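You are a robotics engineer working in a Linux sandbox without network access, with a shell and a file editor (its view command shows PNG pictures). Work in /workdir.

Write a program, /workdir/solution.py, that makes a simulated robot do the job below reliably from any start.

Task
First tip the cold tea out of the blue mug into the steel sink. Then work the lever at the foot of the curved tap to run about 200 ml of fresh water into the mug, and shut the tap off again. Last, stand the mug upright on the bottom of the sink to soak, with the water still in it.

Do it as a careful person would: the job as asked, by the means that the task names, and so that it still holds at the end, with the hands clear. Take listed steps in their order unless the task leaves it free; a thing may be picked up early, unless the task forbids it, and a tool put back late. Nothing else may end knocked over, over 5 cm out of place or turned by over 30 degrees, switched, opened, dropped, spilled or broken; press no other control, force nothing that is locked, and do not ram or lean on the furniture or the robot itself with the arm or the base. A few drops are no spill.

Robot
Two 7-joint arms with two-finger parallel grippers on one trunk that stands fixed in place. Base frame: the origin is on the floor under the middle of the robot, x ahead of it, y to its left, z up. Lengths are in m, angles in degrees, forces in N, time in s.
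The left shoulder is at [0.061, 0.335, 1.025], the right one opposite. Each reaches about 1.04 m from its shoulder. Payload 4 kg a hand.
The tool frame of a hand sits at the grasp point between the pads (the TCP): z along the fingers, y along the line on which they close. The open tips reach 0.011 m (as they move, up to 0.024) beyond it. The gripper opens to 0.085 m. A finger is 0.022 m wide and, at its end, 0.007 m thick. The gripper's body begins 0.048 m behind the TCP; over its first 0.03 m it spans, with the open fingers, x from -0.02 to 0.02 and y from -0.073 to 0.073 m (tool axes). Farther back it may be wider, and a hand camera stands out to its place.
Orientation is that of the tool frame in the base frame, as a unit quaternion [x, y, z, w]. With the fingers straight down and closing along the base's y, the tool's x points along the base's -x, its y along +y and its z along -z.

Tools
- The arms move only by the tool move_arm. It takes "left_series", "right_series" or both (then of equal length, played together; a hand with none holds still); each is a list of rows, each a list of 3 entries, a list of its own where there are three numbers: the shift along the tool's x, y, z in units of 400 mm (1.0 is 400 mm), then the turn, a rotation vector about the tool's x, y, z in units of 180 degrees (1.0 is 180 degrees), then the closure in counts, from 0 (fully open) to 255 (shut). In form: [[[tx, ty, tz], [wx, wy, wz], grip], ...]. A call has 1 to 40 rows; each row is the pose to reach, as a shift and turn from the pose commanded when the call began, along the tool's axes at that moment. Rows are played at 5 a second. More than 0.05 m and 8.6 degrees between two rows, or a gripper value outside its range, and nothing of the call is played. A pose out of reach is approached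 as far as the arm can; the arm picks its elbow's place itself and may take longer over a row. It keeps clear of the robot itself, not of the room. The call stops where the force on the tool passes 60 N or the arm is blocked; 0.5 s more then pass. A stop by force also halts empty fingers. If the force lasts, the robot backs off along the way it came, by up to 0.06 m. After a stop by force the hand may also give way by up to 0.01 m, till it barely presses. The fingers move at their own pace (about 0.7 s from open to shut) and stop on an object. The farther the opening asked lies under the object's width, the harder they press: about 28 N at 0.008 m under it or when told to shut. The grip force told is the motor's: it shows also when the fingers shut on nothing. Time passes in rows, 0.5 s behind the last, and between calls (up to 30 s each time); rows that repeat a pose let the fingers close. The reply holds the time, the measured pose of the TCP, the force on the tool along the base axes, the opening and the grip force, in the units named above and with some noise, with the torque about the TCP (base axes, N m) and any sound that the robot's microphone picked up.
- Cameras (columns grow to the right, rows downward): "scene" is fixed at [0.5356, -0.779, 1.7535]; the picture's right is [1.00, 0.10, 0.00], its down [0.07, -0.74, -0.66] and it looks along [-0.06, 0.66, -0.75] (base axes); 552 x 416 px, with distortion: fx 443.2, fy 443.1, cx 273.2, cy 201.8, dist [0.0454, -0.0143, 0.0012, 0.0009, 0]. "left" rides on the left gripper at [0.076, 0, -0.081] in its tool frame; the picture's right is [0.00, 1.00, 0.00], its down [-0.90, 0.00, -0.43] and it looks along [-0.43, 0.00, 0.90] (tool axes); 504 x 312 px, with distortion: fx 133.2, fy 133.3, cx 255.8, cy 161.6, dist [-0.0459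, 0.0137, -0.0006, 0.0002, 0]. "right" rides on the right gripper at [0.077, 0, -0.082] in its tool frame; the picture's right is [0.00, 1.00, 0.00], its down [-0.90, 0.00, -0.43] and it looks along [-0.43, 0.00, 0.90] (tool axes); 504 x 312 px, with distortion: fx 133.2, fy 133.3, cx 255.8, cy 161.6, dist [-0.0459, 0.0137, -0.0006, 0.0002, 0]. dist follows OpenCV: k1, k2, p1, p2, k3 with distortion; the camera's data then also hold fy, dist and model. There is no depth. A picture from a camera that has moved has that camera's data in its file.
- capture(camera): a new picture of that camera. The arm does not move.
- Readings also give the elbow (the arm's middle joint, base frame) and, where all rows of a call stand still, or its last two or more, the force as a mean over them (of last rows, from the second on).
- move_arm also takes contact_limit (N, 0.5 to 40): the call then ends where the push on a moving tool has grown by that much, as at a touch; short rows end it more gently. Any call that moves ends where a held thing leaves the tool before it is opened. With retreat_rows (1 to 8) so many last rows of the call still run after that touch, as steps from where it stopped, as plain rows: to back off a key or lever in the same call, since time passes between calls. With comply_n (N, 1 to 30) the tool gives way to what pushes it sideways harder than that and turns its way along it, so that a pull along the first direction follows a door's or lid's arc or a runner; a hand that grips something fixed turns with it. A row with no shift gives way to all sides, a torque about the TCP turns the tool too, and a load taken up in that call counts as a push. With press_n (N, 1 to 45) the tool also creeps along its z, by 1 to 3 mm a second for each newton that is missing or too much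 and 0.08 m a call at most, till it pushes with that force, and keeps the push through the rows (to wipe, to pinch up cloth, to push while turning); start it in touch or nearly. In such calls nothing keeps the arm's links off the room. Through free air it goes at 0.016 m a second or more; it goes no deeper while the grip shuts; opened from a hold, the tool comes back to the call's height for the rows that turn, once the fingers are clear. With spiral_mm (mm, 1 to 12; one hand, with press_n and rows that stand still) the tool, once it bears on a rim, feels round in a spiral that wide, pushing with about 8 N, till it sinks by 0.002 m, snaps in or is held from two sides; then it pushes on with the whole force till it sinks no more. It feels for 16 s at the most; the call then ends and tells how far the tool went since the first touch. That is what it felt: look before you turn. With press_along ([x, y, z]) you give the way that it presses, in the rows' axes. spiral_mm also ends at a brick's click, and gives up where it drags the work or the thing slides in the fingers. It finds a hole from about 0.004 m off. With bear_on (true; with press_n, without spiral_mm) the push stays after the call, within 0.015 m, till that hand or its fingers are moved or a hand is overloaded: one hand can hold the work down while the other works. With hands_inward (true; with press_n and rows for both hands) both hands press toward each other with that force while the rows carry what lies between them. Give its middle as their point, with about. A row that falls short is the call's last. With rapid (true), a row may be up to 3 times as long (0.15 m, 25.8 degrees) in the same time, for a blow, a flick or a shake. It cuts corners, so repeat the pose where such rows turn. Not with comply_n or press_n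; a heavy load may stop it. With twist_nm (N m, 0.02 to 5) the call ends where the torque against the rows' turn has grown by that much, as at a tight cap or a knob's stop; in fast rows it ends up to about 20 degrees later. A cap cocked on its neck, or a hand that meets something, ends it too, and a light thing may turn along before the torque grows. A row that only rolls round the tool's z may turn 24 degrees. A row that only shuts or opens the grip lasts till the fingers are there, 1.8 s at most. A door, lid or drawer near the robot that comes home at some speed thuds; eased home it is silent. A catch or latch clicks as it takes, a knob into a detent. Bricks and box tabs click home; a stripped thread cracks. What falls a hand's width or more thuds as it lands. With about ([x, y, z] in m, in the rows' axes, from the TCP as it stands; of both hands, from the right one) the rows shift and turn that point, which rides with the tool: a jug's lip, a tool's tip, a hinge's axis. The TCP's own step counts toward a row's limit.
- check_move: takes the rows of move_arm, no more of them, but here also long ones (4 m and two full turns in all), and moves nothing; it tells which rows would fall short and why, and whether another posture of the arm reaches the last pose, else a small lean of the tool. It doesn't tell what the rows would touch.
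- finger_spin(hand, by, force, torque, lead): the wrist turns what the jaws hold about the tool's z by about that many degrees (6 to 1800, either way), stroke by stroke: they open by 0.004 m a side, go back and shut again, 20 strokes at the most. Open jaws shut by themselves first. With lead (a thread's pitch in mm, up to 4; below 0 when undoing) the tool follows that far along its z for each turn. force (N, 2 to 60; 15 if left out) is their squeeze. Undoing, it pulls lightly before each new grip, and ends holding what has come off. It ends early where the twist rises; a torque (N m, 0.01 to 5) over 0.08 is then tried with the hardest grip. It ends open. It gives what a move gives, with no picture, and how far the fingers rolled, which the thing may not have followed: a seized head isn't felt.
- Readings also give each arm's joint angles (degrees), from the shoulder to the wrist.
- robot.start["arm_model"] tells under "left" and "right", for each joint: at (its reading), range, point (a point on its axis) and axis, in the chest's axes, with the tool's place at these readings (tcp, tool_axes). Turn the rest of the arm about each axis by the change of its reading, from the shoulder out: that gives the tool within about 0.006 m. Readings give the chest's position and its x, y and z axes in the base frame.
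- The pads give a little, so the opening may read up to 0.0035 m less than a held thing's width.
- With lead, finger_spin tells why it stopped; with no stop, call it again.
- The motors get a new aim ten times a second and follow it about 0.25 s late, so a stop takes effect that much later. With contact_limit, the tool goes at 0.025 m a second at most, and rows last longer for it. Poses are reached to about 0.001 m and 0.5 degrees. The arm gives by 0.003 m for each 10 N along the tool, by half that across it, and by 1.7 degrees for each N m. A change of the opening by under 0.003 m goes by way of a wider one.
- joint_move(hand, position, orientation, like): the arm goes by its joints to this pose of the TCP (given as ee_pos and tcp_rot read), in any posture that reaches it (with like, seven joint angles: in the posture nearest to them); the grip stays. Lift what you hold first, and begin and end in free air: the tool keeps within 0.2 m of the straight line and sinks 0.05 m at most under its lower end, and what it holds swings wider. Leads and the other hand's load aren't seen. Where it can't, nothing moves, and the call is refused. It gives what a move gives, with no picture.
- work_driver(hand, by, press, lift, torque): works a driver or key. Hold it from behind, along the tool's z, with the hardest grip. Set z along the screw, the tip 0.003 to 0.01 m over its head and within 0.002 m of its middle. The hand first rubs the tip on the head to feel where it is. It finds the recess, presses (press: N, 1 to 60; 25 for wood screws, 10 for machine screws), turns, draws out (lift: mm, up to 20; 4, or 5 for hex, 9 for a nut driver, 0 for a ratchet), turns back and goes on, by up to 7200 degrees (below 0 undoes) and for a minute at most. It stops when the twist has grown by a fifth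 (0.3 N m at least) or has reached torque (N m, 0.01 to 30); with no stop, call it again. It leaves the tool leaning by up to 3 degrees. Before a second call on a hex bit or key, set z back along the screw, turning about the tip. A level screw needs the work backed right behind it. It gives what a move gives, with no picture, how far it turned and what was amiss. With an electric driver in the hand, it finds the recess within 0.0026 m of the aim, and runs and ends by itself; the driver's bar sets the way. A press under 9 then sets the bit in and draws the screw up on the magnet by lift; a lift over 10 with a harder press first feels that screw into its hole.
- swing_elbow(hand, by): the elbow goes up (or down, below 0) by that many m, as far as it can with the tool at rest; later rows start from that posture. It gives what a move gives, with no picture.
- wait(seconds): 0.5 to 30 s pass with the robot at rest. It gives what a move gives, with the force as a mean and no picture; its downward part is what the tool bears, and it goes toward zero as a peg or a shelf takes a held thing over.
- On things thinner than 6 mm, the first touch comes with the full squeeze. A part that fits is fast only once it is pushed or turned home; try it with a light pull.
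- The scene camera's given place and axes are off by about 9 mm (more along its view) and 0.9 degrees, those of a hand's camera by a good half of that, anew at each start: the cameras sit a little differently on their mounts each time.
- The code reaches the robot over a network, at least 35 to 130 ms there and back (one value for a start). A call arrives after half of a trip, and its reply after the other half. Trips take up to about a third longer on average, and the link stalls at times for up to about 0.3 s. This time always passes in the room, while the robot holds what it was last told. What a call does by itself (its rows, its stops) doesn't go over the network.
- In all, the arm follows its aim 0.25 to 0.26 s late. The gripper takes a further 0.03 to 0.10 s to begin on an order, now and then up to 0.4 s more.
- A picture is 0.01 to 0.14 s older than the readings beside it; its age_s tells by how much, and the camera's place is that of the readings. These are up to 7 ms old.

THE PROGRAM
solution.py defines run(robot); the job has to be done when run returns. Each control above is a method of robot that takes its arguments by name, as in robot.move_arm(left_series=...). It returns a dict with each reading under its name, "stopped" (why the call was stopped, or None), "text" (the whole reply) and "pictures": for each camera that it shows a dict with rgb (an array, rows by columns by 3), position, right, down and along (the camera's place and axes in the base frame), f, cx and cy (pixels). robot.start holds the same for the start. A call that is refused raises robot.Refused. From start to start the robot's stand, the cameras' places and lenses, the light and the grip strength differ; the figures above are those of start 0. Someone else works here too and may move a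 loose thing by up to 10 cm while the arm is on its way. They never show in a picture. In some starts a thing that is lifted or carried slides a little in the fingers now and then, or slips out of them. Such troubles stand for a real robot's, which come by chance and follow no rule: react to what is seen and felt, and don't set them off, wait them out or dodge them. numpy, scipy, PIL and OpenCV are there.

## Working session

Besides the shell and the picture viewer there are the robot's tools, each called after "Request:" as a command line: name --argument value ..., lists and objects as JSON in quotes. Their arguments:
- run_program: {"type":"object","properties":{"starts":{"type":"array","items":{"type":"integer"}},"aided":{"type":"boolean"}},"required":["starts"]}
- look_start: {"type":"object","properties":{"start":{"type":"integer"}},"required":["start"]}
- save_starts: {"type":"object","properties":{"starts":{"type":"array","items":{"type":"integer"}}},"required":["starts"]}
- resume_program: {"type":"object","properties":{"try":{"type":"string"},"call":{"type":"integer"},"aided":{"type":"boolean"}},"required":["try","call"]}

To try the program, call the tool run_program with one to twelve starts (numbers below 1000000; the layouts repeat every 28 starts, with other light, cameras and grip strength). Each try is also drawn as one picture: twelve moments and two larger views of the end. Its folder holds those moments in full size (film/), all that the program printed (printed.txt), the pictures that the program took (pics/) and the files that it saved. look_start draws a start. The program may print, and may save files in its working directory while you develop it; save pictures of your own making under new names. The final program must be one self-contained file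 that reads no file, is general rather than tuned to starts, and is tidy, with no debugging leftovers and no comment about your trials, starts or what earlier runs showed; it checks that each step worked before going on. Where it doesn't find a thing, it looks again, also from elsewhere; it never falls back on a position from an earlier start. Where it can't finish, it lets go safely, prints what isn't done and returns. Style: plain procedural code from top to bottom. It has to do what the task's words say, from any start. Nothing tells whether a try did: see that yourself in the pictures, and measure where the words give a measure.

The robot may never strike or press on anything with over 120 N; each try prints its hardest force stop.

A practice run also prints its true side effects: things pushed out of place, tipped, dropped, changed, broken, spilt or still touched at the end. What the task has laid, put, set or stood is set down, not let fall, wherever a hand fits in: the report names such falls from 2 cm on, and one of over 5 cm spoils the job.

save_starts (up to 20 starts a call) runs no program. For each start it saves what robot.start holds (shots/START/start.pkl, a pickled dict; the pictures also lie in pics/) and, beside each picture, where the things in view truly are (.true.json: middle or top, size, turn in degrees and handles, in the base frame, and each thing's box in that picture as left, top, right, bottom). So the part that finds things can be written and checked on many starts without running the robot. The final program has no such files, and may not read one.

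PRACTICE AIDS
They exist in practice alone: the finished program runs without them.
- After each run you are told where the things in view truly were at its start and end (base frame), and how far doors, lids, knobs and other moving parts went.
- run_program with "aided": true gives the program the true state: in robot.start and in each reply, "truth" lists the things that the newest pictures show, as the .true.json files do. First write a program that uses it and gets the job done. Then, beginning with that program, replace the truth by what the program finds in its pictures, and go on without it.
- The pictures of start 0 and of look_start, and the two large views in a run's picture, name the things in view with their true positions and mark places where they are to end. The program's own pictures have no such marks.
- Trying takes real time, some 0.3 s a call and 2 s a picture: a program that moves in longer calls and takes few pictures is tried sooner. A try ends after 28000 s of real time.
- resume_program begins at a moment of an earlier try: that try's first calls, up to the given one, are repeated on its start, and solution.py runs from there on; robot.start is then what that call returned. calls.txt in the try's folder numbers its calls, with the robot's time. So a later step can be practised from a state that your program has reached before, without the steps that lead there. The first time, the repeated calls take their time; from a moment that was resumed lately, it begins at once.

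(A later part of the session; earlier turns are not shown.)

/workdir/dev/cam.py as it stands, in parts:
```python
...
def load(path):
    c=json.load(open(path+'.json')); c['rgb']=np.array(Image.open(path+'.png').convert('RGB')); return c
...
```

View /tmp/v.png

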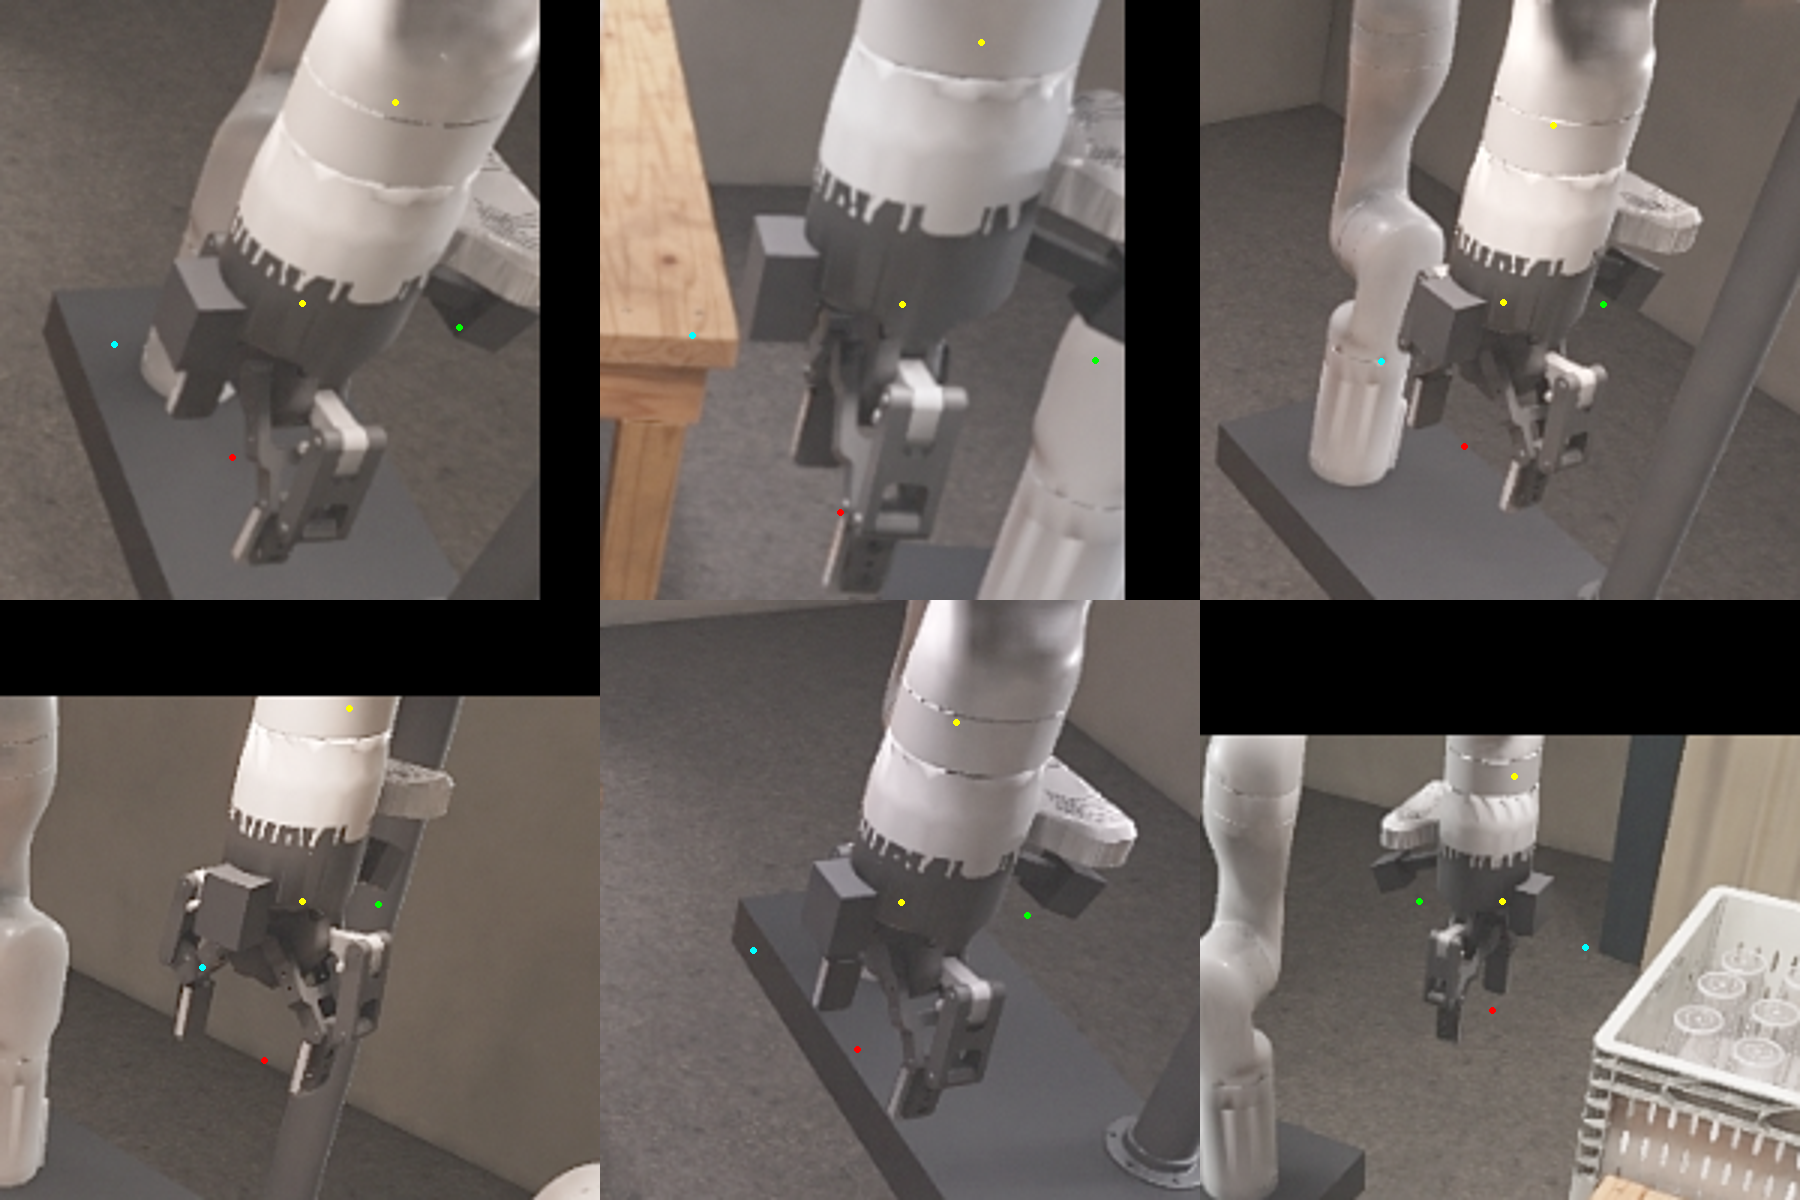

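```bash
cd /workdir; cat > dev/kin.py <<'E'
import numpy as np,pickle
from scipy.spatial.transform import Rotation as Ro
from scipy.optimize import least_squares
st=pickle.load(open('/workdir/shots/0/start.pkl','rb'))
def fk(hand,q):
    m=st['arm_model'][hand];R=np.eye(3);t=np.zeros(3);pts=[]
    for a,p,d in zip(m['axis'],m['point'],np.radians(np.array(q)-m['at'])):
        p=np.array(p);a=np.array(a)/np.linalg.norm(a);pts.append(R@p+t+[0,0,1.0248])
        Q=Ro.from_rotvec(a*d).as_matrix(); t=R@(p-Q@p)+t;R=R@Q
    return R@m['tcp']+t+[0,0,1.0248],R@np.array(m['tool_axes']).T,np.array(pts)
def ik(hand,p,R,q0):
    rg=np.array(st['arm_model'][hand]['range'])
    q0=np.clip(q0,rg[:,0]+.1,rg[:,1]-.1)
    def f(q):
        a,B,_=fk(hand,q);return np.r_[(a-p)*100,Ro.from_matrix(B@R.T).as_rotvec()*30,(q-q0)*.002]
    r=least_squares(f,q0,bounds=(rg[:,0],rg[:,1]));return r.x,np.abs(r.fun[:6]).max()
def aim(h,p,r=0):
    return Ro.from_euler('ZYZ',[h,90+p,180+r],degrees=True).as_matrix()
if __name__=='__main__':
    np.set_printoptions(precision=3,suppress=True)
    print(aim(0,30))
    for hand,p,a in [('left',[.5,.15,1.15],(0,45)),('left',[.67,-.25,.97],(-45,35)),('left',[.84,.1,1.0],(0,35)),('left',[.84,.1,1.0],(-30,35)),('left',[.82,.1,.8],(0,35)),('right',[.5,-.3,1.2],(0,45)),('right',[.79,-.07,1.03],(20,45)),('right',[.84,-.02,1.03],(20,45))]:
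        q,e=ik(hand,np.array(p),aim(*a),[0,20,0,90,0,20,0]);print(hand,p,a,q.round(),round(e,3),fk(hand,q)[2][[3,5]].ravel())
E
python3 dev/kin.py
cat > dev/head.py <<'E'
import time, pickle
import numpy as np
from scipy.spatial.transform import Rotation as Ro, Slerp

STATE = {}

def note(reply):
    STATE.update({k: v for k, v in reply.items() if k != "pictures"})
    return reply

def pose(hand):
    return np.array(STATE[hand + "_ee_pos"]), Ro.from_quat(STATE[hand + "_tcp_rot"])

def aim(heading, pitch, roll=0.0):
    return Ro.from_euler("ZYZ", [heading, 90 + pitch, 180 + roll], degrees=True)

def rows_for(hand, way, grip, step, turn):
    p0, r0 = pose(hand)
    p, r, rows = p0, r0, []
    for q, s in way:
        q = np.asarray(q, float)
        d = (r.inv() * s).as_rotvec()
        n = max(1, int(np.ceil(max(np.linalg.norm(q - p) / step, np.degrees(np.linalg.norm(d)) / turn))))
        for i in range(1, n + 1):
            rows.append((p + (q - p) * i / n, r * Ro.from_rotvec(d * i / n)))
        p, r = q, s
    return rows

def go(robot, hand, way, grip, step=0.04, turn=7.5, **kw):
    rows = rows_for(hand, way, grip, step, turn)
    for i in range(0, len(rows), 40):
        p0, r0 = pose(hand)
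        ser = [[(r0.inv().apply(p - p0) / 0.4).tolist(), ((r0.inv() * r).as_rotvec() / np.pi).tolist(), int(grip)] for p, r in rows[i:i + 40]]
        out = note(robot.move_arm(**{hand + "_series": ser}, **kw))
        if out["stopped"]:
            print("STOPPED", out["stopped"])
            break
    return out

def jump(robot, hand, p, r, like):
    return note(robot.joint_move(hand=hand, position=list(map(float, p)), orientation=r.as_quat().tolist(), like=like))

def show(tag, hand):
    print(tag, STATE["time_s"], hand, STATE[hand + "_ee_pos"], "F", STATE[hand + "_force"], "M", STATE[hand + "_moment"], "o", STATE[hand + "_opening"], STATE[hand + "_grip_force"], STATE[hand + "_joint angles"])
E
cat dev/head.py > solution.py; cat >> solution.py <<'E'

def run(robot):
    note(robot.start)
    r = jump(robot, "left", [.5, .15, 1.18], aim(0, 45), [10, -10, 0, 110, 0, 30, 0]); print(r["text"], r.keys())
    r = robot.capture(camera="left"); print(r["text"], r.get("truth"))
    for p, a in [([.65, .2, 1.1], (-20, 30)), ([.72, .15, 1.02], (-45, 15)), ([.70, .05, 1.02], (-30, 15)), ([.68, -.06, 1.1], (0, 25)), ([.6, -.15, 1.08], (-45, 35)), ([.7, .12, 1.0], (0, 55)), ([.5, .25, 1.2], (0, 45))]:
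        r = go(robot, "left", [(p, aim(*a))], 0); show("l", "left"); print(list(r["pictures"]))
    print(r["text"], r.get("truth"))
    r = jump(robot, "right", [.5, -.3, 1.25], aim(20, 45), [10, -10, 0, 110, 0, 30, 0]); show("r", "right")
    for p, a in [([.68, -.15, 1.12], (35, 25)), ([.76, -.07, 1.13], (20, 55))]:
        r = go(robot, "right", [(p, aim(*a))], 0); show("r", "right"); print(list(r["pictures"]))
    print(r["text"], r.get("truth"))
    for s in (0.5, 0.5, 0.5, 2, 2, 2, 5, 5, 5, 10, 10, 10):
        r = note(robot.wait(seconds=s)); print(s, r["left_force"], r["left_moment"], r["right_force"], r["right_moment"])
    print(r["text"])
E
```

```text
[[ 0.5    0.     0.866]
 [ 0.    -1.     0.   ]
 [ 0.866  0.    -0.5  ]]
left [0.5, 0.15, 1.15] (0, 45) [ 14.  -2. -23. 106.  37.  44. -58.] 0.001 [0.043 0.34  1.445 0.281 0.15  1.369]
left [0.67, -0.25, 0.97] (-45, 35) [41. 49. -4. 71.  3.  5.  0.] 0.0 [ 0.302  0.127  1.303  0.491 -0.071  1.148]
left [0.84, 0.1, 1.0] (0, 35) [ 40.  47.  33.  74.  -3.  12. -25.] 0.001 [0.302 0.134 1.308 0.587 0.1   1.178]
left [0.84, 0.1, 1.0] (-30, 35) [ -4.  48. -29.  73.   6.  10.  19.] 0.001 [0.368 0.359 1.31  0.621 0.227 1.178]
left [0.82, 0.1, 0.8] (0, 35) [ 39.  63.  26.  83. -29. -13.  -6.] 0.001 [0.357 0.099 1.212 0.567 0.1   0.978]
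right [0.5, -0.3, 1.2] (0, 45) [ -1. -12.  -6. 105.   4.  42.  -7.] 0.0 [-0.031 -0.334  1.436  0.281 -0.3    1.419]
right [0.79, -0.07, 1.03] (20, 45) [18. 38. -3. 72.  3. 25. -1.] 0.0 [ 0.31  -0.255  1.355  0.584 -0.145  1.249]
right [0.84, -0.02, 1.03] (20, 45) [22. 48. -0. 53.  3. 34. -4.] 0.001 [ 0.351 -0.218  1.307  0.634 -0.095  1.249]
```

Request:
run_program --starts '[0]' --aided true

```text
start 0: the program ran to its end; ended at 97 s after 24 calls; force stops 0; side effects: none; picture: runs/003_start0/film.png
truly, at the start (base frame, m): mug middle [0.67, -0.268, 0.946], turned -90.0 degrees; sink bowl top [0.755, 0.12, 0.731], turned -90.0 degrees; sponge middle [0.585, -0.65, 0.896]; plastic cup middle [0.532, 0.424, 0.901], turned -89.0 degrees; printed tea towel middle [0.562, -0.138, 0.901]; used plastic cup middle [0.585, -0.835, 0.944], turned -90.0 degrees
truly, at the end (base frame, m): mug middle [0.67, -0.268, 0.946], turned -90.0 degrees; sink bowl top [0.755, 0.12, 0.731], turned -90.0 degrees; tap spout middle [0.916, -0.002, 1.117], turned to 0.0 degrees (shut 0.0, open 85.0); spray trigger middle [0.845, -0.257, 1.127], turned to -0.0 degrees (shut 0.0, open 22.0); tap lever middle [0.867, -0.071, 0.95], turned to 0.0 degrees (shut 0.0, open 28.0); microfibre cloth middle [0.876, -0.211, 0.905]; spray bottle middle [0.86, -0.284, 1.024], turned -62.0 degrees; printed tea towel middle [0.562, -0.138, 0.901]; soap bottle cap middle [0.853, -0.377, 1.143], turned -67.0 degrees; chopping board middle [0.681, -0.283, 0.891], turned -95.0 degrees; washing-up liquid bottle middle [0.853, -0.377, 1.013], turned -67.0 degrees; plastic cup middle [0.532, 0.424, 0.901], turned -89.0 degrees; beer bottle middle [0.708, -0.393, 1.011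], turned -65.0 degrees; plastic cup middle [0.633, 0.424, 0.901], turned -42.0 degrees; tall plastic cup middle [0.597, 0.491, 0.911], turned 83.0 degrees; tall plastic cup middle [0.52, 0.522, 0.911], turned 36.0 degrees
truly, parts that move: tap spout turns from 0 (shut) to 85 (open) degrees: 0 at the start, 0 to 0 on the way, 0 at the end; tap lever turns from 0 (shut) to 28 (open) degrees: 0 at the start, 0 to 0 on the way, 0 at the end; spray trigger turns from 0 (shut) to 22 (open) degrees: -0 at the start, -0 to -0 on the way, -0 at the end
.058, 0.043, 0.258], 'yaw': -67.0, 'tilt': 0, 'foot_top_z': [0.884, 1.142]}, {'name': 'plastic cup', 'centre': [0.532, 0.424, 0.901], 'size': [0.072, 0.069, 0.128], 'yaw': -89.0, 'tilt': 180, 'foot_top_z': [0.837, 0.965]}, {'name': 'beer bottle', 'centre': [0.708, -0.393, 1.011], 'size': [0.06, 0.06, 0.224], 'yaw': -65.0, 'tilt': 0, 'foot_top_z': [0.899, 1.123]}, {'name': 'plastic cup', 'centre': [0.633, 0.424, 0.901], 'size': [0.072, 0.069, 0.128], 'yaw': -42.0, 'tilt': 180, 'foot_top_z': [0.837, 0.965]}, {'name': 'tall plastic cup', 'centre': [0.597, 0.491, 0.911], 'size': [0.072, 0.069, 0.148], 'yaw': 83.0, 'tilt': 180, 'foot_top_z': [0.837, 0.985]}, {'name': 'tall plastic cup', 'centre': [0.52, 0.522, 0.911], 'size': [0.072, 0.069, 0.148], 'yaw': 36.0, 'tilt': 180, 'foot_top_z': [0.837, 0.985]}]
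0.5 [0.8, -0.4, -0.2] [0.0, -0.04, 0.03] [-0.5, 0.4, -0.2] [0.02, 0.02, 0.01]
0.5 [0.1, -0.5, 0.0] [0.02, 0.03, -0.02] [-1.2, 0.4, 0.3] [0.01, 0.02, 0.0]
0.5 [0.0, -0.3, 0.4] [0.0, -0.01, 0.01] [0.3, 0.7, 0.2] [0.0, 0.03, -0.04]
2 [-0.4, 0.9, -0.7] [-0.02, 0.01, -0.01] [0.6, -0.5, 0.3] [0.0, 0.0, -0.01]
2 [0.5, 0.0, 0.1] [0.02, -0.03, -0.03] [-0.4, 0.9, 0.4] [-0.04, -0.02, -0.01]
2 [-0.5, 1.2, 0.0] [0.03, 0.03, -0.01] [0.5, 0.5, 0.4] [-0.03, -0.02, 0.01]
5 [0.4, 0.1, 0.6] [0.0, 0.02, 0.01] [-0.6, 0.5, 0.0] [0.01, 0.0, 0.0]
5 [0.7, -0.2, 0.1] [0.01, 0.02, -0.02] [0.1, -0.4, 0.3] [0.0, 0.01, 0.01]
5 [0.6, -0.3, -0.2] [0.0, 0.01, -0.02] [0.9, 0.1, 0.3] [0.02, 0.01, 0.0]
10 [-0.8, -0.8, -0.4] [0.01, 0.02, -0.04] [-0.1, -0.6, -0.1] [-0.03, -0.04, -0.04]
10 [-0.5, 0.1, 0.0] [-0.01, 0.01, 0.01] [-0.3, 0.0, 0.5] [-0.01, 0.0, 0.03]
10 [-0.1, -0.5, -0.5] [-0.03, 0.03, 0.0] [0.0, -0.1, 0.3] [0.01, -0.02, -0.01]
time_s: 97.0
left_ee_pos: [0.5027, 0.2479, 1.2012]
left_tcp_rot: [0.925, -0.001, 0.381, 0.0]
left_force: [-0.1, -0.5, -0.5]
left_mean force: [0.07, 0.06, -0.07]
left_moment: [-0.03, 0.03, 0.0]
left_opening: 0.0851
left_grip_force: 0.1
left_joint angles: [127.2, 22.0, 137.1, 104.8, -26.0, 48.0, 16.0]
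left_elbow: [-0.0221, 0.1898, 1.4123]
right_ee_pos: [0.7593, -0.0704, 1.131]
right_tcp_rot: [0.939, 0.166, 0.296, -0.053]
right_force: [0.0, -0.1, 0.3]
right_mean force: [-0.02, 0.0, -0.01]
right_moment: [0.01, -0.02, -0.01]
right_opening: 0.0852
right_grip_force: 0.0
right_joint angles: [41.4, 43.0, 56.4, 49.5, -46.8, 67.8, 19.9]
right_elbow: [0.2832, -0.144, 1.3288]
chest position: [0.0, -0.0001, 1.0248]
chest axes: [[1.0, 0.0, 0.0], [0.0, 1.0, 0.0], [0.0, 0.0, 1.0]]
```

```bash
cd /workdir/runs/003_start0; ls . pics film; cat calls.txt | cut -c1-200; cut -c1-330 printed.txt | head -120; grep -o "{'name': 'tap[^}]*}" printed.txt | sort -u;  grep -o "{'name': '\(spray\|chop\|micro\|bottle\)[^}]*}" printed.txt | sort -u
```

```text
.:
calls.txt
film
film.png
pics
printed.txt
solution.py

film:
00_0s.png
01_10s.png
02_17s.png
03_33s.png
04_39s.png
05_46s.png
06_54s.png
07_60s.png
08_65s.png
09_87s.png
10_97s.png
11_97s.png

pics:
000_left.json
000_left.png
000_right.json
000_right.png
000_scene.json
000_scene.png
003_left.json
003_left.png
1 10.4 s joint_move
2 10.5 s capture
3 12.1 s move_arm
4 13.4 s move_arm
5 15.1 s move_arm
6 17.5 s move_arm
7 19.6 s move_arm
8 22.0 s move_arm
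9 24.6 s move_arm
10 33.3 s joint_move
11 35.7 s move_arm
12 38.1 s move_arm
13 39.1 s wait
14 40.2 s wait
15 41.2 s wait
16 43.8 s wait
17 46.3 s wait
18 48.8 s wait
19 54.4 s wait
20 59.9 s wait
21 65.4 s wait
22 76.0 s wait
23 86.5 s wait
24 97.0 s wait
time_s: 10.4
left_ee_pos: [0.4998, 0.1496, 1.1796]
left_tcp_rot: [0.923, -0.002, 0.384, -0.002]
left_force: [-0.6, -0.4, -0.2]
left_moment: [0.0, -0.01, -0.04]
left_opening: 0.0851
left_grip_force: 0.1
left_joint angles: [-10.6, -3.5, -45.8, 100.9, 31.0, 47.2, -50.0]
left_elbow: [0.0314, 0.33, 1.4449]
right_ee_pos: [0.3056, -0.5795, 1.1776]
right_tcp_rot: [0.0, 1.0, 0.0, 0.0]
right_force: [0.3, 0.8, -0.1]
right_moment: [0.01, 0.0, 0.0]
right_opening: 0.0852
right_grip_force: 0.0
right_joint angles: [-23.5, 5.0, 25.3, 77.5, -2.2, 97.9, -131.6]
right_elbow: [0.093, -0.3523, 1.4439]
chest position: [0.0, -0.0001, 1.0248]
chest axes: [[1.0, 0.0, 0.0], [0.0, 1.0, 0.0], [0.0, 0.0, 1.0]] dict_keys(['stopped', 'text', 'time_s', 'left_ee_pos', 'left_tcp_rot', 'left_force', 'left_moment', 'left_opening', 'left_grip_force', 'left_joint angles', 'left_elbow', 'right_ee_pos', 'right_tcp_rot', 'right_force', 'right_moment', 'right_opening', 'right_grip_for
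taken [{'name': 'mug', 'centre': [0.67, -0.268, 0.946], 'size': [0.116, 0.078, 0.095], 'yaw': -90.0, 'tilt': 0, 'foot_top_z': [0.899, 0.994], 'handles': [[0.67, -0.322, 0.954]]}, {'name': 'sink bowl', 'top': [0.755, 0.12, 0.731], 'size': [0.23, 0.27], 'yaw': -90.0}, {'name': 'plastic cup', 'centre': [0.532, 0.424, 0.901], 'size'
l 12.1 left [0.6477, 0.2014, 1.0985] F [1.0, -0.7, 0.4] M [0.03, 0.02, 0.04] o 0.0851 0.0 [-23.8, 14.7, -36.2, 113.0, 39.9, -4.7, -28.3]
[]
l 13.4 left [0.7216, 0.148, 1.0235] F [0.4, -0.6, 0.0] M [0.01, -0.02, -0.02] o 0.0851 0.0 [-26.8, 44.7, -35.5, 103.7, 65.6, -34.8, -19.9]
[]
l 15.1 left [0.7011, 0.0513, 1.02] F [-0.4, -0.3, 0.1] M [0.04, -0.02, 0.01] o 0.0851 0.2 [13.3, 35.5, -7.4, 113.8, 13.0, -43.9, -2.8]
[]
l 17.5 left [0.6801, -0.0606, 1.098] F [-0.3, -0.8, 0.4] M [0.05, -0.03, 0.03] o 0.0851 0.1 [87.4, 57.8, 84.5, 84.1, -45.4, 24.3, -13.2]
[]
l 19.6 left [0.6005, -0.1505, 1.0801] F [0.1, 0.3, 0.3] M [-0.03, -0.01, -0.07] o 0.0851 0.1 [46.4, 26.8, 10.0, 90.5, -48.6, 11.6, 48.7]
[]
l 22.0 left [0.6989, 0.1209, 0.9985] F [-0.4, -0.6, -0.8] M [-0.05, -0.05, 0.02] o 0.0851 0.0 [54.7, 39.2, 53.9, 84.2, -35.0, 38.2, 4.1]
[]
l 24.6 left [0.5025, 0.2481, 1.2007] F [0.4, -0.2, 0.0] M [-0.03, -0.02, -0.03] o 0.0851 0.1 [127.4, 21.9, 137.3, 105.0, -26.0, 47.8, 16.1]
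[]
time_s: 24.6
left_ee_pos: [0.5025, 0.2481, 1.2007]
left_tcp_rot: [0.924, -0.001, 0.382, 0.002]
left_force: [0.4, -0.2, 0.0]
left_moment: [-0.03, -0.02, -0.03]
left_opening: 0.0851
left_grip_force: 0.1
left_joint angles: [127.4, 21.9, 137.3, 105.0, -26.0, 47.8, 16.1]
left_elbow: [-0.023, 0.1916, 1.4148]
right_ee_pos: [0.3057, -0.5795, 1.1776]
right_tcp_rot: [0.0, 1.0, 0.0, 0.0]
right_force: [-0.2, 0.5, -0.4]
right_moment: [0.02, 0.01, 0.01]
right_opening: 0.0852
right_grip_force: 0.2
right_joint angles: [-23.5, 5.0, 25.3, 77.5, -2.2, 98.0, -131.6]
right_elbow: [0.093, -0.3523, 1.4439]
left joints allow a turn about the tool's z of: [190.0, -230.0]
chest position: [0.0, -0.0001, 1.0248]
chest axes: [[1.0, 0.0, 0.0], [0.0, 1.0, 0.0], [0.0, 0.0, 1.0]] [{'name': 'mug', 'centre': [0.67, -0.268, 0.946], 'size': [0.116, 0.078, 0.095], 'yaw': -90.0, 'tilt': 0, 'foot_top_z': [0.899, 0.994], 'handles': [[0.67, -0.322, 0.954]]}, {'name': 'sink bowl', 'top': [0.755, 0.12, 0.731], 'size': [0.23, 0.27], 'yaw': -90.0}, {'nam
r 33.3 right [0.4998, -0.2998, 1.2494] F [0.1, 0.1, 0.4] M [-0.02, 0.01, -0.01] o 0.0852 0.1 [21.3, -12.2, 24.1, 95.5, -14.7, 54.7, 28.0]
r 35.7 right [0.6799, -0.1506, 1.1205] F [0.0, 0.1, 0.4] M [-0.01, -0.02, 0.02] o 0.0852 0.1 [19.9, 18.2, 22.3, 106.4, -99.8, 36.2, 112.3]
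[]
r 38.1 right [0.7591, -0.0712, 1.1306] F [0.4, 0.0, 0.2] M [0.0, 0.0, 0.01] o 0.0852 0.0 [41.9, 42.8, 56.7, 50.2, -46.7, 67.1, 20.1]
[]
time_s: 38.1
left_ee_pos: [0.5026, 0.2478, 1.2012]
left_tcp_rot: [0.925, -0.001, 0.381, 0.0]
left_force: [0.2, -0.1, 0.3]
left_moment: [0.02, 0.01, 0.02]
left_opening: 0.0851
left_grip_force: 0.1
left_joint angles: [127.2, 22.0, 137.1, 104.8, -26.0, 48.0, 16.0]
left_elbow: [-0.0257, 0.1892, 1.4101]
right_ee_pos: [0.7591, -0.0712, 1.1306]
right_tcp_rot: [0.939, 0.165, 0.298, -0.05]
right_force: [0.4, 0.0, 0.2]
right_moment: [0.0, 0.0, 0.01]
right_opening: 0.0852
right_grip_force: 0.0
right_joint angles: [41.9, 42.8, 56.7, 50.2, -46.7, 67.1, 20.1]
right_elbow: [0.2829, -0.1421, 1.3292]
right joints allow a turn about the tool's z of: [200.0, -170.0]
chest position: [0.0, -0.0001, 1.0248]
chest axes: [[1.0, 0.0, 0.0], [0.0, 1.0, 0.0], [0.0, 0.0, 1.0]] [{'name': 'mug', 'centre': [0.67, -0.268, 0.946], 'size': [0.116, 0.078, 0.095], 'yaw': -90.0, 'tilt': 0, 'foot_top_z': [0.899, 0.994], 'handles': [[0.67, -0.322, 0.954]]}, {'name': 'sink bowl', 'top': [0.755, 0.12, 0.731], 'size': [0.23, 0.27], 'yaw': -90.0}, {'nam
0.5 [0.8, -0.4, -0.2] [0.0, -0.04, 0.03] [-0.5, 0.4, -0.2] [0.02, 0.02, 0.01]
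0.5 [0.1, -0.5, 0.0] [0.02, 0.03, -0.02] [-1.2, 0.4, 0.3] [0.01, 0.02, 0.0]
0.5 [0.0, -0.3, 0.4] [0.0, -0.01, 0.01] [0.3, 0.7, 0.2] [0.0, 0.03, -0.04]
2 [-0.4, 0.9, -0.7] [-0.02, 0.01, -0.01] [0.6, -0.5, 0.3] [0.0, 0.0, -0.01]
2 [0.5, 0.0, 0.1] [0.02, -0.03, -0.03] [-0.4, 0.9, 0.4] [-0.04, -0.02, -0.01]
2 [-0.5, 1.2, 0.0] [0.03, 0.03, -0.01] [0.5, 0.5, 0.4] [-0.03, -0.02, 0.01]
5 [0.4, 0.1, 0.6] [0.0, 0.02, 0.01] [-0.6, 0.5, 0.0] [0.01, 0.0, 0.0]
5 [0.7, -0.2, 0.1] [0.01, 0.02, -0.02] [0.1, -0.4, 0.3] [0.0, 0.01, 0.01]
5 [0.6, -0.3, -0.2] [0.0, 0.01, -0.02] [0.9, 0.1, 0.3] [0.02, 0.01, 0.0]
10 [-0.8, -0.8, -0.4] [0.01, 0.02, -0.04] [-0.1, -0.6, -0.1] [-0.03, -0.04, -0.04]
10 [-0.5, 0.1, 0.0] [-0.01, 0.01, 0.01] [-0.3, 0.0, 0.5] [-0.01, 0.0, 0.03]
10 [-0.1, -0.5, -0.5] [-0.03, 0.03, 0.0] [0.0, -0.1, 0.3] [0.01, -0.02, -0.01]
time_s: 97.0
left_ee_pos: [0.5027, 0.2479, 1.2012]
left_tcp_rot: [0.925, -0.001, 0.381, 0.0]
left_force: [-0.1, -0.5, -0.5]
left_mean force: [0.07, 0.06, -0.07]
left_moment: [-0.03, 0.03, 0.0]
left_opening: 0.0851
left_grip_force: 0.1
left_joint angles: [127.2, 22.0, 137.1, 104.8, -26.0, 48.0, 16.0]
left_elbow: [-0.0221, 0.1898, 1.4123]
right_ee_pos: [0.7593, -0.0704, 1.131]
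right_tcp_rot: [0.939, 0.166, 0.296, -0.053]
right_force: [0.0, -0.1, 0.3]
right_mean force: [-0.02, 0.0, -0.01]
right_moment: [0.01, -0.02, -0.01]
right_opening: 0.0852
right_grip_force: 0.0
right_joint angles: [41.4, 43.0, 56.4, 49.5, -46.8, 67.8, 19.9]
right_elbow: [0.2832, -0.144, 1.3288]
chest position: [0.0, -0.0001, 1.0248]
chest axes: [[1.0, 0.0, 0.0], [0.0, 1.0, 0.0], [0.0, 0.0, 1.0]]
{'name': 'tap lever', 'centre': [0.867, -0.071, 0.95], 'handles': [[0.811, -0.066, 1.002]], 'moves': 'turns', 'axis': [0.0, -1.0, 0.0], 'pivot': [0.901, -0.071, 0.931], 'now': 0.0, 'shut_open': [0.0, 28.0]}
{'name': 'tap spout', 'centre': [0.916, -0.002, 1.117], 'handles': [[0.916, -0.001, 1.175]], 'moves': 'turns', 'axis': [0.0, 0.0, 1.0], 'pivot': [0.962, -0.07, 0.959], 'now': 0.0, 'shut_open': [0.0, 85.0]}
{'name': 'chopping board', 'centre': [0.681, -0.283, 0.891], 'size': [0.305, 0.208, 0.015], 'yaw': -95.0, 'tilt': 0, 'foot_top_z': [0.884, 0.899]}
{'name': 'microfibre cloth', 'centre': [0.876, -0.211, 0.905], 'corners': [[0.929, -0.183, 0.895], [0.831, -0.173, 0.902], [0.797, -0.241, 0.891], [0.926, -0.261, 0.887]], 'top_z': 0.937}
{'name': 'spray bottle', 'centre': [0.86, -0.284, 1.024], 'size': [0.093, 0.054, 0.28], 'yaw': -62.0, 'tilt': 0, 'foot_top_z': [0.884, 1.164]}
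{'name': 'spray trigger', 'centre': [0.845, -0.257, 1.127], 'handles': [[0.843, -0.252, 1.113]], 'moves': 'turns', 'axis': [-0.89, -0.46, 0.0], 'pivot': [0.848, -0.262, 1.15], 'now': -0.0, 'shut_open': [0.0, 22.0]}
```

View /workdir/runs/003_start0/film.png

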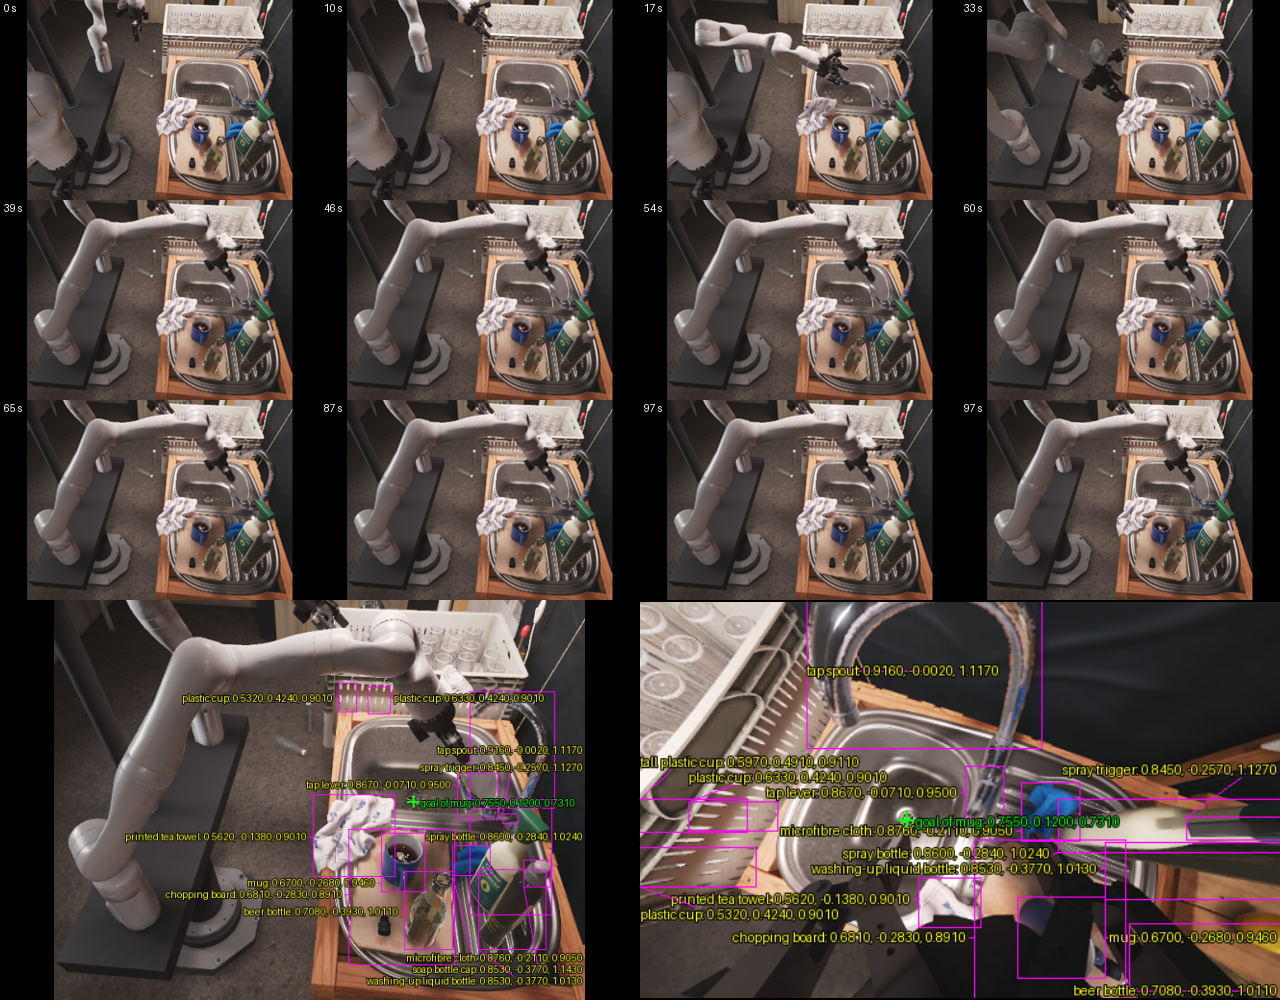

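```bash
cd /workdir; cat dev/head.py > solution.py; cat >> solution.py <<'E'

def snap(robot, cam):
    robot.wait(seconds=0.5)
    return note(robot.capture(camera=cam))

def run(robot):
    note(robot.start)
    o = np.array([t for t in robot.start["truth"] if t["name"] == "sink bowl"][0]["top"]) - [.755, .12, .731]
    r = jump(robot, "left", [.5, .15, 1.18], aim(0, 45), [10, -10, 0, 110, 0, 30, 0])
    snap(robot, "left")
    for p, a in [([.65, .2, 1.1], (-20, 45)), ([.74, .2, 1.02], (-50, 25)), ([.72, .1, 1.0], (-20, 25)), ([.70, .03, 1.02], (-15, 30)), ([.68, -.06, 1.1], (0, 45)), ([.66, -.18, 1.10], (-45, 55)), ([.61, -.19, 1.03], (-45, 38)), ([.6, -.05, 1.15], (-20, 55)), ([.7, .12, 1.0], (0, 65)), ([.7, .12, .92], (0, 45)), ([.6, .2, 1.15], (0, 85)), ([.5, .25, 1.2], (0, 45))]:
        r = go(robot, "left", [(p + o, aim(*a))], 0); show("l", "left"); snap(robot, "left")
    r = jump(robot, "right", [.5, -.3, 1.25], aim(20, 45), [10, -10, 0, 110, 0, 30, 0]); show("r", "right")
    snap(robot, "right")
    for p, a in [([.68, -.15, 1.12], (35, 35)), ([.77, -.14, 1.08], (45, 45)), ([.76, -.07, 1.10], (10, 45)), ([.72, -.07, 1.05], (10, 25)), ([.76, .0, 1.06], (0, 40))]:
        r = go(robot, "right", [(p + o, aim(*a))], 0); show("r", "right"); snap(robot, "right")
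    go(robot, "right", [([.6, -.1, 1.15], aim(10, 45))], 255); snap(robot, "right")
    for s in (0.5, 1, 2, 4, 8):
        a = [note(robot.wait(seconds=s)) for i in range(12)]
        a = np.array([r["left_mean force"] + r["right_mean force"] for r in a]); print(s, a.mean(0).round(3), a.std(0).round(3))
E
```

```text
(no output)
```

Request:
run_program --starts '[0]' --aided true

```text
start 0: the program ran to its end; ended at 295 s after 120 calls; force stops 0; side effects: none; picture: runs/004_start0/film.png
truly, at the start (base frame, m): mug middle [0.67, -0.268, 0.946], turned -90.0 degrees; sink bowl top [0.755, 0.12, 0.731], turned -90.0 degrees; sponge middle [0.585, -0.65, 0.896]; plastic cup middle [0.532, 0.424, 0.901], turned -89.0 degrees; printed tea towel middle [0.562, -0.138, 0.901]; used plastic cup middle [0.585, -0.835, 0.944], turned -90.0 degrees
truly, at the end (base frame, m): mug middle [0.67, -0.268, 0.946], turned -90.0 degrees; sink bowl top [0.755, 0.12, 0.731], turned -90.0 degrees; printed tea towel middle [0.562, -0.138, 0.901]; spray trigger middle [0.845, -0.257, 1.127], turned to -0.0 degrees (shut 0.0, open 22.0); chopping board middle [0.681, -0.283, 0.891], turned -95.0 degrees; tap spout middle [0.916, -0.002, 1.117], turned to 0.0 degrees (shut 0.0, open 85.0); tap lever middle [0.867, -0.071, 0.95], turned to 0.0 degrees (shut 0.0, open 28.0); plastic cup middle [0.532, 0.424, 0.901], turned -89.0 degrees; beer bottle middle [0.708, -0.393, 1.011], turned -65.0 degrees; plastic cup middle [0.633, 0.424, 0.901], turned -42.0 degrees; soap bottle cap middle [0.853, -0.377, 1.143], turned -67.0 degrees; bottle stopper middle [0.638, -0.385, 0.911], turned -92.0 degrees; spray bottle middle [0.86, -0.284, 1.024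], turned -62.0 degrees; microfibre cloth middle [0.876, -0.211, 0.905]; tall plastic cup middle [0.597, 0.491, 0.911], turned 83.0 degrees; tall plastic cup middle [0.52, 0.522, 0.911], turned 36.0 degrees
truly, parts that move: tap spout turns from 0 (shut) to 85 (open) degrees: 0 at the start, 0 to 0 on the way, 0 at the end; tap lever turns from 0 (shut) to 28 (open) degrees: 0 at the start, 0 to 0 on the way, 0 at the end; spray trigger turns from 0 (shut) to 22 (open) degrees: -0 at the start, -0 to -0 on the way, -0 at the end
15.8, 109.1, -10.0, -27.6, 16.2]
l 21.9 left [0.7013, 0.0299, 1.0211] F [-0.5, 0.4, 0.0] M [0.06, -0.02, 0.04] o 0.0851 0.0 [40.2, 30.7, 13.7, 102.5, -35.6, -13.6, 22.0]
l 25.8 left [0.6804, -0.059, 1.0984] F [-0.4, -0.2, -0.8] M [-0.02, 0.03, 0.0] o 0.0851 0.1 [74.2, 50.1, 74.9, 63.9, -36.2, 52.5, -16.6]
l 29.0 left [0.6593, -0.1789, 1.1013] F [-0.6, 0.4, 0.5] M [0.0, 0.01, 0.0] o 0.0851 0.0 [53.5, 47.8, 46.3, 41.1, -45.2, 66.8, 21.5]
l 31.8 left [0.6087, -0.1904, 1.0317] F [-0.8, -0.1, 0.3] M [0.04, -0.06, 0.07] o 0.0851 0.1 [63.5, 37.1, 35.3, 85.7, -73.6, 22.0, 62.1]
l 34.5 left [0.6005, -0.0515, 1.1487] F [-0.2, 0.3, -0.1] M [0.05, 0.0, 0.03] o 0.0851 0.0 [76.4, 37.5, 75.1, 67.2, -41.9, 64.8, 8.9]
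l 37.6 left [0.6995, 0.1205, 0.9999] F [0.1, -1.1, -0.5] M [0.0, -0.07, 0.03] o 0.0851 0.1 [53.6, 49.0, 69.4, 70.8, -48.7, 63.4, 9.4]
l 40.2 left [0.7018, 0.1216, 0.922] F [-0.3, 0.1, 0.4] M [0.02, 0.03, -0.01] o 0.0851 0.0 [63.8, 51.6, 65.2, 100.0, -84.3, 24.4, 43.2]
l 43.4 left [0.6008, 0.1992, 1.1482] F [0.6, -0.3, -1.5] M [0.05, -0.01, 0.04] o 0.0851 0.1 [34.8, 36.4, 53.6, 45.4, -30.2, 103.0, 2.5]
l 46.9 left [0.4987, 0.2511, 1.2009] F [-0.1, 0.7, -0.3] M [-0.02, -0.03, -0.02] o 0.0851 0.0 [77.2, -18.0, 40.1, 105.4, 43.9, 55.2, -49.7]
r 56.7 right [0.5001, -0.3001, 1.2496] F [-0.3, 1.1, 0.4] M [0.02, -0.03, 0.03] o 0.0852 0.2 [21.2, -12.1, 24.0, 95.3, -14.7, 54.8, 27.8]
r 59.8 right [0.6805, -0.15, 1.1189] F [-0.7, -0.7, 0.4] M [0.0, 0.04, 0.01] o 0.0852 0.2 [20.8, 17.9, 21.3, 97.0, -68.4, 34.2, 80.7]
r 62.1 right [0.7693, -0.14, 1.0818] F [0.4, -0.3, -0.5] M [0.02, 0.02, 0.01] o 0.0852 0.1 [16.4, 37.0, 25.4, 66.7, -57.9, 56.2, 69.4]
r 64.9 right [0.7602, -0.0689, 1.1008] F [0.0, 0.4, -0.2] M [-0.02, 0.0, 0.01] o 0.0852 0.0 [55.0, 42.1, 63.3, 69.9, -48.8, 44.9, 17.2]
r 68.6 right [0.7184, -0.0716, 1.0486] F [0.7, 0.8, -0.1] M [0.01, -0.01, -0.03] o 0.0852 0.1 [28.1, 29.1, -0.6, 103.5, -47.2, -23.5, 37.1]
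r 72.4 right [0.7621, 0.0035, 1.0598] F [0.4, 0.4, 0.6] M [-0.08, 0.05, -0.06] o 0.0852 0.2 [31.1, 40.5, -9.1, 66.3, -126.3, -41.8, 112.5]
0.5 [ 0.009 -0.02  -0.028 -0.013  0.02   0.046] [0.124 0.181 0.164 0.186 0.17  0.155]
1 [-0.031 -0.023 -0.062  0.009 -0.072 -0.017] [0.05  0.124 0.099 0.101 0.133 0.142]
2 [ 0.043 -0.001  0.012 -0.003  0.026 -0.001] [0.114 0.101 0.096 0.12  0.085 0.095]
4 [-0.029  0.006 -0.039 -0.043 -0.005  0.008] [0.07  0.047 0.095 0.044 0.068 0.061]
8 [-0.015 -0.011 -0.005 -0.014  0.009  0.031] [0.052 0.059 0.055 0.045 0.044 0.045]
```

```bash
cd /workdir; cat > dev/sheet.py <<'E'
import sys,glob
from PIL import Image,ImageDraw
def sheet(files,cols=3,scale=1.0,out='/tmp/v.png'):
    ims=[Image.open(f).convert('RGB') for f in files]
    w=int(max(i.width for i in ims)*scale);h=int(max(i.height for i in ims)*scale)
    W=Image.new('RGB',(w*cols,h*((len(ims)+cols-1)//cols)))
    for k,(i,f) in enumerate(zip(ims,files)):
        j=i.resize((int(i.width*scale),int(i.height*scale)),Image.BICUBIC);ImageDraw.Draw(j).text((3,3),f.split('/')[-1],fill='yellow')
        W.paste(j,(k%cols*w,k//cols*h))
    W.save(out)
if __name__=='__main__': sheet(sys.argv[3:],int(sys.argv[1]),float(sys.argv[2]))
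E
ls runs/004_start0/pics/*.png | wc -l; python3 dev/sheet.py 4 1 $(ls runs/004_start0/pics/*.png | grep -v 000_)
```

```text
23
```

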